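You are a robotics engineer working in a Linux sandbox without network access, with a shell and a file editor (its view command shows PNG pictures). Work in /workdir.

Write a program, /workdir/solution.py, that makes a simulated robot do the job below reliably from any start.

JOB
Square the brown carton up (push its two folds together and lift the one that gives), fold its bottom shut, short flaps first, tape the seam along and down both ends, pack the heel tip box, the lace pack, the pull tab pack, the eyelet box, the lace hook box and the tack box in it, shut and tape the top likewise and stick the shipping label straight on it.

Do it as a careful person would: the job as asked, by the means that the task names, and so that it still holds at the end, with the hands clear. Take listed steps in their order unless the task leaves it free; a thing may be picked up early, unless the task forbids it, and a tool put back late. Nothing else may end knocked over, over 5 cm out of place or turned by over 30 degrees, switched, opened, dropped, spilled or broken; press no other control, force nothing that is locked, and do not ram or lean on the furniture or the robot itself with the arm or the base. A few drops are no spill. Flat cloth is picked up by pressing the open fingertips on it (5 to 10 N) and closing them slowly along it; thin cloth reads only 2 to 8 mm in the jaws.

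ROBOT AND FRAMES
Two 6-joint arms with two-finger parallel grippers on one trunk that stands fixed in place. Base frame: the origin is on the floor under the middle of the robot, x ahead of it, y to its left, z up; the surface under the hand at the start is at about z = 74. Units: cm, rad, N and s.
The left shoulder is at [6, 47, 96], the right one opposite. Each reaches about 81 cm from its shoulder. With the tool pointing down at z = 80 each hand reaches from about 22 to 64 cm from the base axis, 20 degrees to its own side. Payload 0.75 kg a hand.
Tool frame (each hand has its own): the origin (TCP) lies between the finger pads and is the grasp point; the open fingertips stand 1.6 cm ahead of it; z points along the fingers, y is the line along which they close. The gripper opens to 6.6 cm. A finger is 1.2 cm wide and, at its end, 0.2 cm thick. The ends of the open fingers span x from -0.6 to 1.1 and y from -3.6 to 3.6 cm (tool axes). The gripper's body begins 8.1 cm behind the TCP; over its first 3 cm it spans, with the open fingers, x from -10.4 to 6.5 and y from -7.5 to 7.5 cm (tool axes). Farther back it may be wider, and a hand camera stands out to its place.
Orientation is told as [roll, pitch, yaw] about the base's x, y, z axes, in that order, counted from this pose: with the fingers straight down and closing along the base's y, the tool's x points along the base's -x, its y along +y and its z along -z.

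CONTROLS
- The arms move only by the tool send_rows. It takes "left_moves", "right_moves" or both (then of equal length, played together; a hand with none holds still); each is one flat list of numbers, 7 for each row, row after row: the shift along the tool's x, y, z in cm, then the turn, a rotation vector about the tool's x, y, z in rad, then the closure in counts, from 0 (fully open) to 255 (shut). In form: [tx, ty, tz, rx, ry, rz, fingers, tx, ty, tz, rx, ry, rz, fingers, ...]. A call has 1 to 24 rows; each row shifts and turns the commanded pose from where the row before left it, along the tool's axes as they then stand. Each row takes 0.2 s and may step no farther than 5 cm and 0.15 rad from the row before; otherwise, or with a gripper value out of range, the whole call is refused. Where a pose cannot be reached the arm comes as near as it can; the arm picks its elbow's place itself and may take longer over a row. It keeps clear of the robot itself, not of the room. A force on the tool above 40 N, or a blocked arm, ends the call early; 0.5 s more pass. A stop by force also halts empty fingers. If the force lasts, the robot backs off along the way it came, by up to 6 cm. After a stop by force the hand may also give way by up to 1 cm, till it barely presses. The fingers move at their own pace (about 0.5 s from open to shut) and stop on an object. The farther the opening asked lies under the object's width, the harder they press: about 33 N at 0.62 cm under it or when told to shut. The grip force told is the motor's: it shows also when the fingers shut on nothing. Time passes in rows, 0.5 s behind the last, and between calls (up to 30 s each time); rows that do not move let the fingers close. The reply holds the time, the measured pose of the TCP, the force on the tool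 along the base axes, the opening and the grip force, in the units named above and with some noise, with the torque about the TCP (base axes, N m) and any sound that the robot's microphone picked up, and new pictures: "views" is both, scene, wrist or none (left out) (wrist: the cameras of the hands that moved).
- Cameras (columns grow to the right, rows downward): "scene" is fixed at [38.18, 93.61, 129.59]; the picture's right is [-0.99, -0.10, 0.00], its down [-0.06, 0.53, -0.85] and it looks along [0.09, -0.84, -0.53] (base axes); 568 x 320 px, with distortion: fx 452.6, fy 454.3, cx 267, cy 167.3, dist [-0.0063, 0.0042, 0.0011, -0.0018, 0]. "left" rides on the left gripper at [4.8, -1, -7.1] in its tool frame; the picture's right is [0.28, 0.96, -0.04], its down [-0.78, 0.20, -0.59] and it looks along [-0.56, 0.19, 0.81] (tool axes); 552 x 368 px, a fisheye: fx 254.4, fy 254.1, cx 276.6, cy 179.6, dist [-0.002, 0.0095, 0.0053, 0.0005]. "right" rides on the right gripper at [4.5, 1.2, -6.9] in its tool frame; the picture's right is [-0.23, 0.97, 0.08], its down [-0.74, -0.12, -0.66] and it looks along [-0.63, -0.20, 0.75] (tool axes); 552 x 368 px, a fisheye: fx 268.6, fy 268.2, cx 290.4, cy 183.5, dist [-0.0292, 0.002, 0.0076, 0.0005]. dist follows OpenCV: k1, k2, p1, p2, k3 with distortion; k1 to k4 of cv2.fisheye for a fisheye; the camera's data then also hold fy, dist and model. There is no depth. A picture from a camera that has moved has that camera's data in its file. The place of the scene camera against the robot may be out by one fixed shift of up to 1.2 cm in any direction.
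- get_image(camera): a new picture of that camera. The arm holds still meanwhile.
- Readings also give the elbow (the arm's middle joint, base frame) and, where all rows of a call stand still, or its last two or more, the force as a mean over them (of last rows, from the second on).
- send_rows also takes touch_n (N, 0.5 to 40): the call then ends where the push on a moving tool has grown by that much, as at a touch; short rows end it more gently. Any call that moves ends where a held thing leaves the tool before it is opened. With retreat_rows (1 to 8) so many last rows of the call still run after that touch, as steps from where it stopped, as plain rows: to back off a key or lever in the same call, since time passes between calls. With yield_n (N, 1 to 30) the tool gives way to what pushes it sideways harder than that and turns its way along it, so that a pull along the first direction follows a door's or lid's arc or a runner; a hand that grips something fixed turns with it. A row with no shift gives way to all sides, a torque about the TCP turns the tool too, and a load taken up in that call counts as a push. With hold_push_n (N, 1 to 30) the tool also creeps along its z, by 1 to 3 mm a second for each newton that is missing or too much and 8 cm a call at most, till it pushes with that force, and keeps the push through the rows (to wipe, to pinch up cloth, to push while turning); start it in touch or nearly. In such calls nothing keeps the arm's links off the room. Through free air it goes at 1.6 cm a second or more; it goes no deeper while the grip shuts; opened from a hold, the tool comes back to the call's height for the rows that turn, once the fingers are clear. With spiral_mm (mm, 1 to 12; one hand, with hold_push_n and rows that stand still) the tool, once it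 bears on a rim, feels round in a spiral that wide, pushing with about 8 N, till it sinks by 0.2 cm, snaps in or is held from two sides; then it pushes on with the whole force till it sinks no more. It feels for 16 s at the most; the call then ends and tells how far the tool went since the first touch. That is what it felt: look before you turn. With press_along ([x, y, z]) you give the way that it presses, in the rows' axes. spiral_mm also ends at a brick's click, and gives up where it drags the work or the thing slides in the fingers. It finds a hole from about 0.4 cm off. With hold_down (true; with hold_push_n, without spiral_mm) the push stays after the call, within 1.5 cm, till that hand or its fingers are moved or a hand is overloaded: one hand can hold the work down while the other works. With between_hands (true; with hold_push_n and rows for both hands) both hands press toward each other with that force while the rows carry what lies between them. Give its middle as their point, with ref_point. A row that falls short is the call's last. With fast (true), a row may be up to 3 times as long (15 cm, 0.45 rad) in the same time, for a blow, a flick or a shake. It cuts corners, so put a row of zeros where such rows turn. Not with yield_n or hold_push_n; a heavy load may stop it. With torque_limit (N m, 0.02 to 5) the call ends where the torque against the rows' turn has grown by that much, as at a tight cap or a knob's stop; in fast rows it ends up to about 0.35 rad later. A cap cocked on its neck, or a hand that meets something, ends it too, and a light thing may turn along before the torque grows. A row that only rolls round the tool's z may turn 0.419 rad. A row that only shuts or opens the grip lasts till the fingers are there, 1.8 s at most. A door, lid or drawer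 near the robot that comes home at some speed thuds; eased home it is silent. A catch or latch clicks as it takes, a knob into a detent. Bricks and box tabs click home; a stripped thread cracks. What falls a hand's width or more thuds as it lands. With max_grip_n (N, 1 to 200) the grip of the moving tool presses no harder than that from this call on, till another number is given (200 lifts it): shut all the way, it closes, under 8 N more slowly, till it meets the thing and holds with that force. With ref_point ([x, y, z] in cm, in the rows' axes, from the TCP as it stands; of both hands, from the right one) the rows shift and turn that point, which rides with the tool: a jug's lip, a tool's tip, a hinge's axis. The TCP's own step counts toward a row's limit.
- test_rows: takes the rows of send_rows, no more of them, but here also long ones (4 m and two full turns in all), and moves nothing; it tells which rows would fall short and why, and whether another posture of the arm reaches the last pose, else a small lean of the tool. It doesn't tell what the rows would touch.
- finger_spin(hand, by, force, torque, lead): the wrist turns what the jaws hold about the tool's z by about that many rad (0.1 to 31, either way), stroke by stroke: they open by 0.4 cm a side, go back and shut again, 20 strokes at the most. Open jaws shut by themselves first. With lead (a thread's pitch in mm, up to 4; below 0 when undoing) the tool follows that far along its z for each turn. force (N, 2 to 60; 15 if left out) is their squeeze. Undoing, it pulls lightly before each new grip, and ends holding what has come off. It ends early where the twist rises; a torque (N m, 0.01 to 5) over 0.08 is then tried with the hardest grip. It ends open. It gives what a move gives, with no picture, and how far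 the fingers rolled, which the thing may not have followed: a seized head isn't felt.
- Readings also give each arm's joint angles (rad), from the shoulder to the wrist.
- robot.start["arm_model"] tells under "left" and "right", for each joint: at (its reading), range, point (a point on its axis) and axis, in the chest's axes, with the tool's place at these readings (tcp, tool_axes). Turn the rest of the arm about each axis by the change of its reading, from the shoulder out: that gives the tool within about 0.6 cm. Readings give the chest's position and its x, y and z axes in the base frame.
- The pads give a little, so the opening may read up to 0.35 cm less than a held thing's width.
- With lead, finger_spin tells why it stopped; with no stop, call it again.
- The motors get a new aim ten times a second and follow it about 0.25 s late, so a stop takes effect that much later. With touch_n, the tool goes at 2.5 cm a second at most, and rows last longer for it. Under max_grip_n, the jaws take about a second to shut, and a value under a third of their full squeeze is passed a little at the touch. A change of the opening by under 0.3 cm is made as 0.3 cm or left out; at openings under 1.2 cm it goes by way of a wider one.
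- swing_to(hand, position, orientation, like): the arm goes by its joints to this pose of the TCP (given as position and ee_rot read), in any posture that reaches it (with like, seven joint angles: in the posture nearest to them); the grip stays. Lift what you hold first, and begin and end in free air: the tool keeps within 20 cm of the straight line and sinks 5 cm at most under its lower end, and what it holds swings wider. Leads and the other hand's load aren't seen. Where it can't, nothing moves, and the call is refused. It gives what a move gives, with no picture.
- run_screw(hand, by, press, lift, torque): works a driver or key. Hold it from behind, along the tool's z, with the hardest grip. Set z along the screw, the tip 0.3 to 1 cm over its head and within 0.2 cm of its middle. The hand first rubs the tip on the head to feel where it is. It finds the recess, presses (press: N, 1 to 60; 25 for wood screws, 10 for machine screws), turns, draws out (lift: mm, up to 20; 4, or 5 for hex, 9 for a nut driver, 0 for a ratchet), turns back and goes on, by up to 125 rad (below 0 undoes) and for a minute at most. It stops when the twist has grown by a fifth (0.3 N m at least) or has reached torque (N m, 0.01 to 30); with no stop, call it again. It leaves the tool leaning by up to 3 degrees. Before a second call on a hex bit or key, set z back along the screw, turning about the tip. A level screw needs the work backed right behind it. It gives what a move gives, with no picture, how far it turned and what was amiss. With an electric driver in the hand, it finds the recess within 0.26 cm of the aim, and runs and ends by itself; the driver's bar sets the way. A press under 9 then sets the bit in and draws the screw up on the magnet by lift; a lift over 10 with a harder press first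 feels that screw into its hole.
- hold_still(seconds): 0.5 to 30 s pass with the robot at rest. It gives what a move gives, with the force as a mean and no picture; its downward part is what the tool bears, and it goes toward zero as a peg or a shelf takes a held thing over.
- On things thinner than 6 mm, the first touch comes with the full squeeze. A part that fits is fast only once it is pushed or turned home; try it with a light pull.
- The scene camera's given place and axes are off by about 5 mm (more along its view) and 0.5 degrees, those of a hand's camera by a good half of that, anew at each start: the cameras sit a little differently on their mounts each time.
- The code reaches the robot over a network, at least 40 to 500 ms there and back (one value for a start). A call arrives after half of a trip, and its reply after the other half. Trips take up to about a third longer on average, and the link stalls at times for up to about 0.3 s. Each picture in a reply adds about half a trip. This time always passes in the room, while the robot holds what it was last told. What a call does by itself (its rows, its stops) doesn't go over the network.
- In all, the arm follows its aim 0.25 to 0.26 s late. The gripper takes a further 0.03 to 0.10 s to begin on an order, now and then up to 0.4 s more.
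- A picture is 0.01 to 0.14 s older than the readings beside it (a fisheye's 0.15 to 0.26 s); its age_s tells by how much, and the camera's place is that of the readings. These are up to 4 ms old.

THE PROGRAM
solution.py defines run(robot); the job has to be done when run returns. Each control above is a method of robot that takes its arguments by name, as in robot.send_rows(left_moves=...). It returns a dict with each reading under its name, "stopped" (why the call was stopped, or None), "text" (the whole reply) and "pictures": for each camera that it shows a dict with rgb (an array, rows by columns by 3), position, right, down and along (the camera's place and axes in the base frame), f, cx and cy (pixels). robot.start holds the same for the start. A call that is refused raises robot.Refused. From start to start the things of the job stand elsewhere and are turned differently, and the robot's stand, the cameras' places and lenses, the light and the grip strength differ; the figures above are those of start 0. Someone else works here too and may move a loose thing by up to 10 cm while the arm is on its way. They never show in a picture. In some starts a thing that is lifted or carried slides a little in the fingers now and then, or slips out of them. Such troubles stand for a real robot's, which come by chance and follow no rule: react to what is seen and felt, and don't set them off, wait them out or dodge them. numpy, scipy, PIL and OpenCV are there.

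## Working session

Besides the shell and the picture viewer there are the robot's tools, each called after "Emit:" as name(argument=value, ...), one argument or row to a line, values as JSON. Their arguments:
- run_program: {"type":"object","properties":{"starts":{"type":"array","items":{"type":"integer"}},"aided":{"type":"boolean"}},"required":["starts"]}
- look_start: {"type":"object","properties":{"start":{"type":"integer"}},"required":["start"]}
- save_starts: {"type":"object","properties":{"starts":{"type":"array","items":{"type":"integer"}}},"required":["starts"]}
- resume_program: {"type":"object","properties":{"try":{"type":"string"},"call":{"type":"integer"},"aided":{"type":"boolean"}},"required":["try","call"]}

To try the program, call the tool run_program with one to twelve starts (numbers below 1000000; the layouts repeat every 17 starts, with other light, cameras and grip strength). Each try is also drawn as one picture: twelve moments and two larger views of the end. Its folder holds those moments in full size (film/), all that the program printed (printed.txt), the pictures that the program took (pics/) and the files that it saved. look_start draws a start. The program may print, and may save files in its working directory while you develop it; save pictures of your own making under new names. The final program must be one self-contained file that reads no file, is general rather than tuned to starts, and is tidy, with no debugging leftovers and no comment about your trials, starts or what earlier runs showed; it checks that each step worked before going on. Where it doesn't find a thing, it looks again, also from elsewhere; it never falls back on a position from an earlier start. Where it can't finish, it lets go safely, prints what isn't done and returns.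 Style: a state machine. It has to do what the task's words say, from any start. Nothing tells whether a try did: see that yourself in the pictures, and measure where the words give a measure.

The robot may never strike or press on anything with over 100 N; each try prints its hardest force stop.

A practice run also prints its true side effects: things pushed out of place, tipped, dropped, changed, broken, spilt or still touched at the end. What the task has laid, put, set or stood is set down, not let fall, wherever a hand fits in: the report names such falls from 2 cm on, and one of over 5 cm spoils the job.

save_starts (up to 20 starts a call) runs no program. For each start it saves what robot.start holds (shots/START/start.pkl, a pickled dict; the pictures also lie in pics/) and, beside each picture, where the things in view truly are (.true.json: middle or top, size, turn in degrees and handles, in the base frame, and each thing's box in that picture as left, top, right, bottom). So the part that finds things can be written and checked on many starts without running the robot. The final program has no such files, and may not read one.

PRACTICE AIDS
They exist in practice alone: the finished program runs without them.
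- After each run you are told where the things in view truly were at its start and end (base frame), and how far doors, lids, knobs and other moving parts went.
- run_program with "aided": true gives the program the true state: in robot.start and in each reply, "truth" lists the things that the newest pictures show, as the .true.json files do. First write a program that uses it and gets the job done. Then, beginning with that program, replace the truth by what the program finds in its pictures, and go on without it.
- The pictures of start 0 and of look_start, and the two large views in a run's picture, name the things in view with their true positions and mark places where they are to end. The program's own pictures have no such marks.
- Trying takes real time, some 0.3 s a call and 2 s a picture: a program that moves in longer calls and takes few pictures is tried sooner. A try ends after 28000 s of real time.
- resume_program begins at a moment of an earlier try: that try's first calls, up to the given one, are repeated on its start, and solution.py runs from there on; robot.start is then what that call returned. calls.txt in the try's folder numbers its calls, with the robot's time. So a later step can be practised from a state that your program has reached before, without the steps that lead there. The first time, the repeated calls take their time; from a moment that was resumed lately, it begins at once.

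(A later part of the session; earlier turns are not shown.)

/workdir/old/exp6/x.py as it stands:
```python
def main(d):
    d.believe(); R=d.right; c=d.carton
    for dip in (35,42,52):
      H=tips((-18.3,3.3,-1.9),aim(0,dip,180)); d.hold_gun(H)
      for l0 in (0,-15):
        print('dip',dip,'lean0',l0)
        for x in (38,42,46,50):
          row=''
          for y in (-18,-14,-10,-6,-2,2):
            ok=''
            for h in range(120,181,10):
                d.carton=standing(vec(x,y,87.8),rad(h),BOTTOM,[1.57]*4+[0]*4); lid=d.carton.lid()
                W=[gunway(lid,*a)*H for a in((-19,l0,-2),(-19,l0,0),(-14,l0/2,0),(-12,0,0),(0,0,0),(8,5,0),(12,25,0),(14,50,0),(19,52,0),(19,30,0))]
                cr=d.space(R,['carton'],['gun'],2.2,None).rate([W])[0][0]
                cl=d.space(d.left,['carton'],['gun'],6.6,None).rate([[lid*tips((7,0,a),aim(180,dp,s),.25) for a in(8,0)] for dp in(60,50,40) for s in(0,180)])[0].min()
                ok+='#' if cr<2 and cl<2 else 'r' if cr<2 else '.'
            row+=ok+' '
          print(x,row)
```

```bash
cd /workdir && wc src/*.py && cat mk.sh && cat src/h_job.py
```

```text
   233   1284   8764 src/a_base.py
   207   1401   9900 src/b_model.py
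   183   1060   8714 src/c_motion.py
   118    785   6065 src/d_plan.py
   356   2571  20120 src/e_see.py
   231   1583  12950 src/f_work.py
   326   2325  19568 src/g_fold.py
   569   3503  30910 src/h_job.py
  2223  14512 116991 total
#!/bin/bash
# mk.sh exp/x.py [run_dir call]...
cd /workdir; cat src/[a-h]_*.py exp/dev.py $1 > solution.py; shift
if [ -n "$1" ]; then python3 - "$@" >> solution.py <<'PY'
import pickle,base64,sys
a=sys.argv[1:]
print('RESUME=',[base64.b64encode(pickle.load(open('runs/%s/states.pkl'%d,'rb'))[int(n)]) for d,n in zip(a[::2],a[1::2])])
PY
fi
python3 -c "import ast;ast.parse(open('solution.py').read())"


def on_tape_line(lid, s, lean, press):
    """Pose of the gun with its roller so far along the tape's line from the lid's middle, leaning back and pressed in."""
    beyond = abs(s) - (LONG / 2 + CARD)
    bend, off = np.clip(beyond / 2, 0, 1) * SQUARE, ROLLER - press
    roller = vec(np.sign(s) * (min(abs(s), LONG / 2 + CARD) + off * math.sin(bend)), 0, off * math.cos(bend) - max(beyond - 2, 0))
    return lid * Pose(roller, axes(vec(0, 1, 0), x=vec(-math.sin(rad(lean)), 0, -math.cos(rad(lean)))))


def gun_grasp(dip=41, along=-17.3, deep=-1.9):
    """The hand on the gun's handle; the gun hangs in the fingers till the handle's end bears on the hand."""
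    return tips((along, HANDLE[1], deep), aim(0, dip, 180))


class Taper(Folder):
    """Working with the tape gun."""
    FAR_HALF = ((-20, 7, -2), (-20, 0, 2), (-17.5, 2, 2), (-15, 5, 2), (-14.4, 9, 0.8), (-13.2, 13, -0.1), (-11, 13, -0.3),
                (-11, 13, 1.3), (0, 5, 1.3))
    NEAR_HALF = ((0, 5, 1.3), (6, 5, 1.3), (11, 10, 1.3), (11.5, 15, -0.3), (13.4, 35, -0.5), (15.2, 52, -0.5), (15.2, 56, 2),
                 (17.3, 56, 2), (19.5, 56, 2), (19.5, 30, 1), (19.5, 30, -2.5), (14, 30, -4))

    def __init__(self, robot):
        super().__init__(robot)
        self.gun = self.gun_home = self.grasp = None

    def note_gun(self, pose):
        self.gun, self.things["gun"] = pose, gun_parts(pose)

    def hold_gun(self, grasp):
        self.grasp, gun = grasp, grasp.inv()
        self.right.carry(np.c_[gun(GUN_BALLS[:, :3]), GUN_BALLS[:, 3]], (0.5, gun(-11, 4.5, -0.3)), gun.R[:, 2])

    def plan_at_gun(self, gun, heights):
        """The hand may be a little skew on the handle, where its wrist would be at a stop."""
        holds = list(itertools.product(range(50, 81, 6), (0, -6, 6, -12, 12), (0, -6, 6)))
        grasps = [gun * tips(gun_grasp()(0, 0, TIP), rx(rad(roll)) @ aim(skew, dip, 180)) for dip, skew, roll in holds]
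        return self.plan(self.right, [[grasp.moved(UP * above) for above in heights] for grasp in grasps],
                         [dip / 20 - 2.5 + abs(skew) / 8 + abs(roll) / 5 for dip, skew, roll in holds], touch=["gun", "table"], width=5, margin=1.5)

    def take_gun(self):
        """Lift the gun with a light grip, so that it swings down till its handle bears on the hand, then hold it fast."""
        arm = self.right
        finder = lambda views, span: find_gun(views, vec(*self.gun(ROLL_AXLE)[:2], self.table), span)
        self.note_gun(self.search("tape gun", arm, self.gun(-17, 5, 0), 27, finder)[0])
        plan = self.plan_at_gun(self.gun, (7, 0, 14))
        self.begin(plan, gap(5))
        self.confirm("tape gun", arm, self.gun, GUN_RED, RED)
        self.gun_home = self.gun_home or self.gun
        self.follow(plan, 1, 2, pace=1.2)
        self.settle(arm)
        self.set_grip([arm], SHUT, max_grip_n=16)
        self.check(1.2 < arm.width < 3, "the hand has missed the tape gun")
        del self.things["gun"]
        self.hold_gun(gun_grasp())
        self.follow(plan, 2, pace=0.8)
        self.set_grip([arm], SHUT, max_grip_n=200)

    def see_grasp(self):
        """Show the gun to the left hand's camera, to learn how it hangs in the fingers."""
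        arm = self.right
        shown = [[Pose((x, y, self.table + z), rz(rad(yaw))) * Pose(-ROLL_AXLE) * self.grasp]
                 for x in (40, 46) for y in (8, 0) for z in (24, 32) for yaw in (40, 60, 80)]
        self.begin(self.plan(arm, shown, margin=4), pace=2.5)
        hub = (arm.pose * self.grasp.inv())(-15, 5, 0)
        views = [self.look((self.left, hub, 24, sight))[0] for sight in ((0.6, -0.5, -0.7), (-0.1, -0.6, -0.8))]
        held = lambda x: gun_grasp(*x[:3]) * Pose((0, x[3], 0), rz(x[4]) @ rx(x[5]))
        shape = lambda x: Boxes((arm.pose * held(x).inv() * part, half) for part, half in GUN_RED)
        fit = max((Fit(views, shape, (dip, -17.3, -1.9, 0, 0, 0), (8, 0.3, 0.3, 0.1, 0.02, 0.02), RED, 0.4, 0.8).run(20, 12, 6, 3, 3)
                   for dip in (41, 55)), key=lambda fit: fit.share)
        print("   grasp", fit.x, fit.share)
        if fit.share < 0.4:
            raise Setback("the tape gun is not in the hand as it should be")
        self.hold_gun(held(fit.x))

    def put_gun_back(self):
        arm, grasp = self.right, self.grasp
        arm.carry()
        plan = self.plan_at_gun(self.gun_home, (14, 7, 0, 8))
        self.hold_gun(grasp)
        self.begin(plan, pace=2.5)
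        self.follow(plan, 1, 3, pace=0.6)
        self.note_gun(self.gun_home)
        self.gun_home = self.grasp = None
        arm.carry()
        self.set_grip([arm], gap(5))
        self.follow(plan, 3)

    def plan_tape(self):
        """The gun's way, and a hold for the left hand, for the far half of the seam; its choice is the same for the near half."""
        lid, grasp, halves = self.carton.lid(), self.grasp, []
        room = dict(touch=["carton"], without=self.carton.upper_parts() + ["gun"], margin=1.5)
        self.hold_gun(grasp or gun_grasp())
        way = [on_tape_line(lid, *stage) * self.grasp for stage in self.FAR_HALF + self.NEAR_HALF]
        whole, middle = self.plan(self.right, [way], width=2, **room), len(self.FAR_HALF)
        astride = [tips((7, 0, 0), aim(heading, dip, spin), 0.25) for dip in (60, 50, 40) for spin in (0, 180) for heading in (180, 165)]
        aside = [tips((x, -6.3, 0), aim(heading, dip, spin), 0.25)
                 for x in (5, 1) for heading in (90, 115, 140) for dip in (35, 50) for spin in (0, 90, 180, 270)]
        for first, last, holds, width, high in ((0, middle, astride, 6.6, 9), (middle, len(way), aside, 0, 4)):
            steps = [first, first, *range(first, last)]
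            gun = Plan(whole.cost / 2, {self.right: [way[i] for i in steps]}, {self.right: whole.angles[self.right][steps]})
            ways = [[(lid * hold).moved(UP * above) for above in (high, 4) + (-0.4,) * (last - first)] for hold in holds]
            halves.append(self.best_together([(hold, gun) for hold in self.rated(self.left, ways, width=width, **room)], 3))
        if not grasp:
            self.grasp = None
            self.right.carry()
        far, near = halves
        return Plan(far.cost + near.cost, far.ways, far.angles, near)

    def tape_hangs_on(self):
        """Whether tape has been heard to come off the roll since it was last heard to be cut."""
        return re.findall(r"\b(?:rip|snap)\b", self.heard)[-1:] == ["rip"]

    def roll(self, *stages):
        self.go({self.right: [on_tape_line(self.carton.lid(), *stage) * self.grasp for stage in stages]}, pace=0.5)

    def roll_on_wall(self, stages, give, press=2.0):
        """Roll with a firm press, told by how far the arm gives; the gun is leant against its giving. Gives the last press."""
        arm = self.right
        for s, lean, _ in stages:
            for _ in range(4):
                self.roll((s, lean + np.sign(s) * 2 * (press - 2), press))
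                given = self.carton.lid().R[:, 0] @ ((arm.pose * self.grasp.inv()).p - (arm.goal * self.grasp.inv()).p) * np.sign(s)
                if given > give or press > 4.2:
                    break
                press = min(press + 1.2 * (give + 0.3 - given), 4.3)
            print("   wall %.1f press %.1f given %.1f" % (s, press, given))
        return press

    def start_tape(self):
        """Roll up the far end; once more and firmer, if the tape is not heard to take."""
        for more in range(3):
            stages = [(s, lean - 4 * more, press) for s, lean, press in self.FAR_HALF[1:4]]
            press = self.roll_on_wall(stages[:2], 1.8 + 0.3 * more)
            if self.tape_hangs_on():
                return self.roll_on_wall(stages[2:], 1.6, press)
            self.roll((*stages[1][:2], -2), self.FAR_HALF[0])
        raise Setback("the tape does not take")

    def run_tape(self):
        """Tape up the far end, along the seam and down the near end, while the left hand holds the flaps and the carton."""
        left, far = self.left, self.plan_tape()
        near = far.choice
        self.begin(far, OPEN, SHUT, pace=2.5)
        self.confirm_carton()
        self.follow(far, 1, 3, pace=1.0)
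        self.press({left: -UP}, 28, 2.1)
        self.carton.upper_folds()[:] = SQUARE
        self.start_tape()
        self.roll(*self.FAR_HALF[4:])
        self.go({left: far.ways[left][1:2]})
        self.travel({left: near.angles[left][0]}, SHUT)
        self.go({left: near.ways[left][2:3]}, pace=1.0)
        self.press({left: -UP}, 28, 2.1)
        self.roll(*self.NEAR_HALF[1:6])
        self.cut_tape(self.roll_on_wall(self.NEAR_HALF[6:9], 1.5))
        self.go({left: near.ways[left][1:2]})

    def cut_tape(self, press):
        """Tip the blade into the tape and draw back; again and farther, if no snap is heard."""
        end, lean, _ = self.NEAR_HALF[8]
        for tipped in (30, 25, 20):
            self.roll((end, lean, press), (end, tipped, press - 1))
            if not self.tape_hangs_on():
                break
        self.roll(*self.NEAR_HALF[-2:])

    def tape_seen(self, views):
        """The share of the seam, and of the strip down each end, that the pictures show under tape."""
        lid, shares = self.carton.lid(), []
        views = views + self.look(*((arm, lid(end * LONG / 2, 0, -3), 24, lid.R @ (-end, 0, -1)) for arm, end in ((self.left, 1), (self.right, -1))))
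        for view in views:
            view.hide(self.carton.boxes())
        for first, last in ((-11, 11), (-18, -15), (15, 18)):
            strip = np.array([[on_tape_line(lid, s, 0, ROLLER - 0.1)(0, 0, y) for s in np.linspace(first, last, 12)] for y in (-0.8, 0.8)])
            shares.append(float((plan_view(views, strip, TAPE) + 0.1 >= plan_view(views, strip, CARDBOARD)).mean()))
        return shares


def on_label(place, x, z, skew, dip, spin):
    """The hand at a label; however skew it holds, the label bends straight across."""
    return place * tips((x, 0, z), ry(rad(dip)) @ aim(skew, 0, spin), 0.25)


class Packer(Taper):
    """Putting the goods in and the label on."""
    SLOTS = {"heel tip box": (1, 1), "lace pack": (1, -1), "pull tab pack": (-1, 1), "eyelet box": (-1, -1), "lace hook box": (0, 1), "tack box": (0, -1)}

    def __init__(self, robot):
        super().__init__(robot)
        self.halves = {}
        self.waiting, self.lifted, self.packed = list(ITEMS), set(), {}
        self.label, self.label_laid = None, None
        self.carried = None

    def note_item(self, name, foot):
        self.things[name] = [(foot.ahead(self.halves[name][2]), self.halves[name])]

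    def floor(self):
        """Frame on the carton's floor, with x along it and away from the left shoulder."""
        along = self.carton.pose.R[:, 0] * np.sign(self.carton.pose.R[:, 0] @ (self.carton.middle() - self.left.link.shoulder))
        return Pose((*self.carton.middle()[:2], self.table + 2 * CARD), axes(UP, x=along))

    def slot(self, name):
        """How far along its row an item goes: to an end wall, or midway between its neighbours."""
        end, row = self.SLOTS[name]
        if end:
            return self.packed.get(name) or end * (LONG / 2 - 0.5 - self.halves[name][0])
        return sum(self.slot(other) - side * self.halves[other][0] for other, (side, r) in self.SLOTS.items() if side and r == row) / 2

    def plans_in(self, name):
        """Ways to set an item down in its slot, each with the tilt in the fingers that it asks for."""
        floor, half, x, row = self.floor(), self.halves[name], self.slot(name), self.SLOTS[name][1]

        def inside(share, above, lean, spin, roll=20):
            R = rx(rad(roll * row)) @ aim(0, 90 - lean, spin)
            return floor * tips((share * x, 11 * R[1, 2], max(2 * half[2] - 1.9, 0.7) + 0.34 * half[1] + above), R, 0.25)

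        puts = list(itertools.product(range(-44, 45, 4), (0, 180)))
        ways = [[inside(0.4, 20, max(lean, 12), spin, 8), inside(0.8, 8, max(lean, 0.7 * lean), spin), inside(0.92, 2.5, lean, spin), inside(1, 0, lean, spin)]
                for lean, spin in puts]
        plans = self.rated(self.left, ways, margin=1.2, touch=["carton", "table"], width=2 * half[1] + 0.9)
        return [(plan, -lean if spin else lean) for plan, (lean, spin) in zip(plans, puts)]

    def plan_packing(self):
        return max(min(self.plans_in(name))[0] for name in self.waiting)

    def plans_on(self, name):
        """Ways to take an item by its long sides, each with its tilt in the fingers; a far one may have to be taken askew."""
        (item, half), = self.things[name]
        plans = []
        for skew in (0, -12, 12, -24, 24):
            width = 2 * half[1] / math.cos(rad(skew)) + abs(skew) / 35 + 1.4
            height = lambda roll: max(2 * half[2] - 1.9, 0.7, 0.3 + width / 2 * abs(math.sin(rad(roll))))
            rolls = [roll for roll in range(-32, 33, 8) if height(roll) + half[1] * abs(math.tan(rad(roll))) < 2 * half[2] - 0.55]
            picks = list(itertools.product(range(-54, 55, 9), (skew, 180 + skew), rolls))
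            grasps = [item * tips((0, 0, height(roll) - half[2]), aim(heading, 90 - tilt) @ rx(rad(roll)), 0.25) for tilt, heading, roll in picks]
            bias = [abs(roll) / 5 / half[2] + (tilt / 60) ** 2 + abs(skew) / 6 + 10 * max(width - 6.6, 0) for tilt, _, roll in picks]
            takes = self.rated(self.left, [[grasp.ahead(-2).moved(UP * 4), grasp] for grasp in grasps], bias, 1.0,
                               touch=["table", "board"], without=[name], width=min(width, 6.6))
            plans += [(take, tilt) for take, (tilt, _, _) in zip(takes, picks)]
            for take, pick in zip(takes, picks):
                take.choice = pick
        return sorted(plans)[:60]

    def turn_item(self, name):
        """Push one end of an item round, so that it points more toward the shoulder."""
        (item, half), = self.things[name]
        x, y, _ = -np.sign(item.inv()(self.left.link.shoulder))
        pivot, spot = vec(-2 * x, 0, 0), (half + (-0.8, 0.3, -0.8)) * (x, -y, -1)
        arc = [item(pivot + rz(rad(angle) * x * y) @ (spot - pivot)) + UP * above for angle, above in ((-12, 6), (-12, 0), (15, 0), (45, 0), (35, 0), (35, 6))]
        heading = math.degrees(math.atan2(*(item.p - self.left.link.shoulder)[1::-1]))
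< truncated lines 273-301 >
...width - 2 * half[1]) > 1.2:
            raise Setback("the hand has missed the " + name)
        held = take.ways[arm][1].inv() * item
        arm.carry(np.array([(*held(s * (half[0] - half[1]), 0, 0), half[1] * 1.15) for s in (-1, 1)]), (0.1, held.p))
        self.carried = name, take, self.things.pop(name)
        self.lifted.add(name)
        self.follow(take, 0, 1)
        self.begin(put, pace=3.0)
        self.confirm_carton()
        self.follow(put, 1, 3, pace=1.2)
        self.settle(arm, within=0.25)
        self.follow(put, 3, pace=0.8)
        self.carried = None
        self.things[name] = [(arm.pose * held, half)]
        arm.carry()
        self.set_grip([arm], gap(arm.width + 0.9), max_grip_n=200)
        self.go({arm: [put.ways[arm][3].ahead(-2.5)] + put.ways[arm][1::-1]})

    def see_inside(self, name):
        """Look into the carton for an item, and note where it lies."""
        for lean in (0.12, 0.35, -0.1):
            views = self.look((self.left, self.floor()(self.slot(name) / 2, 0, 0), 33, self.floor().R @ (lean * np.sign(self.slot(name)), 0, -1)))
            self.see_carton(views=views + self.pictures("scene"))
            views[0].hide(self.carton.boxes())
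            sure, foot, _ = find_tumbled(views, name, self.halves[name], self.floor().p, 9)
            print("   inside", name, sure, self.floor().inv() * foot, self.slot(name))
            if sure > 0.43 and oblong((LONG / 2, SHORT / 2))(self.floor().inv()(foot.p)[:2]) < 0:
                self.packed[name] = self.floor().inv()(foot.p)[0]
                self.things.pop(name, None)
                return True
        return False

    def note_label(self, pose):
        self.label, self.things["feeder"] = pose, [(pose * Pose((2.6, 0, -0.05 - FEEDER[2])), FEEDER)]

    def take_label(self):
        """Pinch the label's free end and peel it off the feeder. Gives the skew and spin of the hand on it."""
        arm = self.right
        self.note_label(self.search("shipping label", arm, self.label.p, 24, lambda views, span: find_label(views, self.label.p, span))[0])
        stages = ((-10, 1.2), (-4.4, 0), (-4.4, 1), (-4.6, 3), (-5.5, 6), (-8, 9), (-12, 12))
        holds = list(itertools.product((0, -10, 10), range(15, 46, 5), (90, 270)))
        ways = [[on_label(self.label, x, z, *hold) for x, z in stages] for hold in holds]
        laying = {spin: min(self.plan_label(0, spin).cost, 2 * self.limit) for spin in (90, 270)}
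        plan = self.plan(arm, ways, [abs(skew) / 5 + abs(dip - 20) / 10 + laying[spin] / 2 for skew, dip, spin in holds], touch=["feeder"], width=3, margin=1.2)
        self.begin(plan, gap(3))
        self.confirm("shipping label", arm, self.label, [(Pose(), LABEL)], GREY)
        self.settle(arm)
        self.follow(plan, 1, 2, pace=1.0)
        self.settle(arm)
        self.set_grip([arm], SHUT)
        self.follow(plan, 2, pace=0.6)
        left_behind = locate(self.pictures(arm.side, "scene"), [(Pose(), LABEL)], PAPER, [(0, self.label)], (1, 1, 0.2, 0.1, 0.001))[0]
        print("   left behind", left_behind)
        self.check(left_behind < 0.55, "the hand has missed the shipping label")
        up = vec(0, np.sign(arm.pose.R[2, 1]), 0)
        arm.carry(np.array([(x, -up[1] * z / 4, z + TIP, 2.2) for x in (-2, 2) for z in (3, 8)]), up=up)
        return holds[plan.choice][::2]

    def label_places(self):
        """Where the leaflet shows the label: along the seam, in the middle of a long flap."""
        return [self.carton.lid() * Pose((0, y, 0), rz(yaw)) for y in (3.9, -3.9) for yaw in (math.pi, 0)]

    def plan_label(self, skew=0, spin=270):
        """The right hand lays the label down from its far end on, while the left one holds the carton."""
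        lid, plans = self.carton.lid(), []
        stages = ((-2.5, 10), (-2.2, 6.5), (-3.2, 4.5), (-4, 2.5), (-4.3, 1.3), (-5.4, 1.3), (-6.5, 1.3), (-9, 2), (-10, 8))
        for number, place in enumerate(self.label_places()):
            lays = [[on_label(place, x, z, skew, dip, spin) for x, z in stages] for dip in (28, 35)]
            holds = [[tips(2.15 * lid.p - 1.15 * place.p + UP * above, lid.R @ aim(heading, dip, roll), 0.25) for above in (4,) + (0,) * 8]
                     for heading in (90, 115, 140) for dip in (35, 50, 65) for roll in (90, 270)]
            plans.append(self.plan_each({self.left: holds, self.right: lays}, touch=["carton"], width=1.4))
            plans[-1].choice = number
        return min(plans)

    def lay_label(self, hold):
        arm, plan = self.right, self.plan_label(*hold)
        self.begin(plan, SHUT, pace=2.5)
        self.confirm_carton()
        self.follow(plan, 1, 2, pace=1.0)
        self.press({self.left: -UP}, 20, 1.4)
        self.settle(arm)
        self.go({arm: plan.ways[arm][2:5]}, pace=0.5)
        arm.carry()
        self.label_laid = self.label_places()[plan.choice]
        self.set_grip([arm], gap(1.4))
        self.go({arm: plan.ways[arm][5:8]}, pace=0.4)
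        self.go({arm: plan.ways[arm][8:], self.left: [None, plan.ways[self.left][0]]})

    def see_label(self):
        """Find the label on the carton."""
        self.see_carton()
        lid = self.carton.lid().p
        self.label_laid = self.search("label on the carton", self.right, lid, 26, lambda views, _: find_label(views, lid, 8))[0]
        print("   label", self.carton.lid().inv() * self.label_laid)
        return self.label_laid

    def press_label(self):
        ways = [[self.label_laid * tips((x, 0, z), aim(heading, dip, spin), 0.25) for x in (3.8, 0, -3.8) for z in (3, 0, 3)]
                for heading in range(0, 360, 45) for dip in (70, 85) for spin in (0, 180)]
        plan = min(self.plan(arm, ways, touch=["carton"], width=3) for arm in self.arms.values())
        self.begin(plan, gap(3))
        for first, last in ((1, 2), (2, 5), (5, 8)):
            self.follow(plan, first, last, pace=1.0)
            self.press(dict.fromkeys(plan.ways, -UP), 20, 1.3)
        self.follow(plan, 8)


class Job(Packer):
    """The job as a state machine: each state does a step, checks it, and names the state that comes next."""
    TRIES = 5

    def survey(self):
        self.things = {"unknown": [(Pose((60, 0, self.table)), (40, 90, 10)), (Pose((88, 0, self.table + 14)), (30, 50, 20))]}
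        self.carton, views = None, []
        for arm in self.arms.values():
            self.anchor(arm)
        for x, y, dip, spin in ((36, 42, 84, 0), (42, 38, 80, 150), (34, 15, 86, 0)):
            self.travel({arm: arm.link.postures(Pose((x, -arm.link.sign * y, 108), aim(0, dip, -arm.link.sign * spin)))[0] for arm in self.arms.values()}, OPEN)
            views += self.pictures(*SIDES, *["scene"] * (not views))
        score, guess = find_flat_carton(views, self.table)
        if score < 0.3:
            raise Setback("the flat carton is not to be seen")
        for arm in self.arms.values():
            views += self.look_round(arm, Carton(lying(*guess), FLAT).middle())
        fit = calibrate(views, self.eyes.values(), guess)
        print("   calibrated", score, fit.share, fit.x[:4], np.degrees(self.left.offsets), np.degrees(self.right.offsets))
        for arm in self.arms.values():
            self.anchor(arm)
        if fit.share < 0.7:
            raise Setback("the pictures of the flat carton do not agree")
        self.table, self.carton, self.views = fit.x[3], Carton(lying(*fit.x[:4]), FLAT), views
        return self.take_stock

    def take_stock(self):
        tint, self.outline = find_table_top(self.views, self.carton, self.table)
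        sure, leaflet, _ = find_leaflet(self.views, self.table, tint)
        if sure > 0.4:
            self.things["leaflet"] = [(leaflet * part * Pose((3, 0, 0)), np.add(half, (3, 0, 0))) for part, half in LEAFLET]
        board, scale = self.search("spares board", self.left, (50, 36, self.table), 38, lambda views, _: find_board(views, self.table), self.views)
        self.things["board"] = [(board.moved(-BOARD * UP), BOARD * scale)]
        near = vec(52, -28, self.table)
        self.note_gun(self.search("tape gun", self.right, near, 35, lambda views, _: find_gun(views, near, 30), self.views)[0])
        near = vec(66, -28, self.table + 2 * FEEDER[2])
        self.note_label(self.search("shipping label", self.right, near, 30, lambda views, _: find_label(views, near, 30), self.views)[0])
        views = [self.look((self.left, board.p, 32, sight))[0] for sight in ((0, 0, -1), (0.3, 0.6, -1), (0.3, -0.6, -1))]
        for name, (size, _) in ITEMS.items():
            alike = [2 * half.max() / ITEMS[other][0][0] for other, half in self.halves.items() if other.split()[-1] == name.split()[-1]]
            finder = lambda views, span: find_tumbled(views, name, vec(*size) / 2 * np.median(alike or [1]), board.p, span + 4, 0.05)
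            foot, self.halves[name] = self.search(name, self.left, board.p, 32, finder, views)
            self.note_item(name, foot)
        del self.things["unknown"]
        return self.square_up

    def square_up(self):
        if self.carton.is_flat():
            self.bring_to_site(self.FLAT_SITE, self.plan_opening)
        if self.carton.corner < rad(72):
            self.open_up()
        self.check(self.carton.corner > rad(72), "the carton has not stayed open")
        return self.stand

    def stand(self):
        if not self.carton.stands():
            self.make_room()
            self.turn_over()
        self.check(self.carton.stands(), "the carton does not stand")
        return self.shut_short_flaps

    def shut_short_flaps(self):
        if self.carton.upper_folds()[1::2].max() < 0.25:
            self.bring_to_site(self.FOLDING_SITE, self.plan_short, *[self.plan_tuck] * bool(self.taped), corner=None if self.taped else SQUARE)
            self.check(abs(self.carton.corner - SQUARE) < rad(4), "the carton is not square")
        self.fold_short()
        self.check(self.carton.upper_folds()[1::2].min() > rad(55), "a short flap has not stayed down")
        return self.shut_long_flaps

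    def shut_long_flaps(self):
        if self.carton.upper_folds()[1::2].min() < rad(79) and self.carton.upper_folds()[::2].max() < 0.5:
            self.bring_to_site(self.PACKING_SITE, self.plan_tuck)
            self.tuck()
            self.check(self.carton.upper_folds()[::2].max() > 0.5, "the long flap has not gone over the short ones")
        self.bring_to_site(self.TAPING_SITE, self.plan_tape, self.plan_long)
        self.fold_long()
        self.check(self.carton.upper_folds().min() > rad(35), "a flap has not stayed down")
        return self.tape

    def tape(self):
        if self.plan_tape().cost > 14 - 4 * self.setbacks:
            self.bring_to_site(self.TAPING_SITE, self.plan_tape)
        self.take_gun()
        self.see_grasp()
        self.run_tape()
        self.put_gun_back()
        views = self.see_carton()
        self.check(self.carton.upper_folds()[::2].min() > rad(68), "the tape does not hold the flaps")
        self.carton.upper_folds()[:] = SQUARE
        shares = self.tape_seen(views)
        print("   tape", shares)
        self.check(min(shares) > 0.7, "the tape does not run along the seam and down both ends")
        self.taped.add(self.carton.upper_end())
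        return self.stick_label if TOP in self.taped else self.turn

    def turn(self):
        if self.carton.upper_end() == BOTTOM:
            if self.carton.stands():
                self.bring_to_site(self.PACKING_SITE, self.plan_turning)
            else:
                self.make_room()
            self.turn_over()
        self.check(self.carton.upper_end() == TOP, "the carton does not stand on its bottom")
        return self.pack

    def pack(self):
        """An item that gives trouble waits till the others are out of its way."""
        if not (self.waiting[0] in self.lifted and self.see_inside(self.waiting[0])):
            if self.setbacks == 3:
                self.waiting.append(self.waiting.pop(0))
            self.bring_to_site(self.PACKING_SITE, self.plan_packing)
            self.pack_item(self.waiting[0])
            self.check(self.see_inside(self.waiting[0]), "the %s is not in the carton" % self.waiting[0])
        del self.waiting[0]
        return self.pack if self.waiting else self.shut_short_flaps

    def stick_label(self):
        if not self.label_laid:
            self.bring_to_site(self.TAPING_SITE, self.plan_label)
            self.lay_label(self.take_label())
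        self.see_label()
        self.press_label()
        self.check(abs(wrap(yaw_of(self.see_label()) - yaw_of(self.carton.pose), SQUARE)) < rad(8), "the label is not straight")
        return self.finish

    def finish(self):
        self.park(self.left, self.right)

    def let_go(self):
        """Put down what the hands hold, and take them off what they touch."""
        if self.carried:
            name, take, self.things[name] = self.carried
            if self.left.width > 2:
                self.travel({self.left: take.angles[self.left][0]}, pace=3.0)
                self.follow(take, 1, pace=1.0)
            else:
                self.note_item(name, Pose((*self.left.pose.p[:2], self.table + BOARD[2])))
            self.carried = None
        if self.grasp and self.right.width > 1.2:
            self.put_gun_back()
        self.grasp = None
        for arm in self.arms.values():
            arm.carry()
            self.move({arm: [(None, gap(arm.width + 1.5)), None, None]}, max_grip_n=200)
            away = arm.goal.ahead(-3).moved(UP * 2)
            if arm.link.slack(arm.link.nearest(away, arm.goal_q)) > 0.03:
                self.move({arm: [away]}, pace=1.0)

    def undone(self):
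        steps = [("squaring the carton up", self.carton and self.carton.corner > rad(55)), ("shutting and taping the bottom", BOTTOM in self.taped)]
        steps += [("packing the " + name, name in self.packed) for name in ITEMS]
        steps += [("shutting and taping the top", TOP in self.taped), ("sticking the label on straight", False)]
        return ", ".join(step for step, done in steps if not done)

    def give_up(self):
        for step in (self.let_go, self.finish):
            try:
                step()
            except (Setback, self.robot.Refused) as trouble:
                self.report(step, trouble)
        print("Not done: " + self.undone())

    def run(self):
        state = self.survey
        while state:
            if self.setbacks == self.TRIES:
                return self.give_up()
            try:
                if self.setbacks:
                    self.let_go()
                    if self.carton:
                        self.see_carton()
                state, self.setbacks = self.enter(state), 0
            except (Setback, self.robot.Refused) as trouble:
                self.setbacks += 1
                self.report(state, trouble)

    def enter(self, state):
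        return state()

    def report(self, state, trouble):
        print("%s: %s" % (state.__name__, trouble))
```

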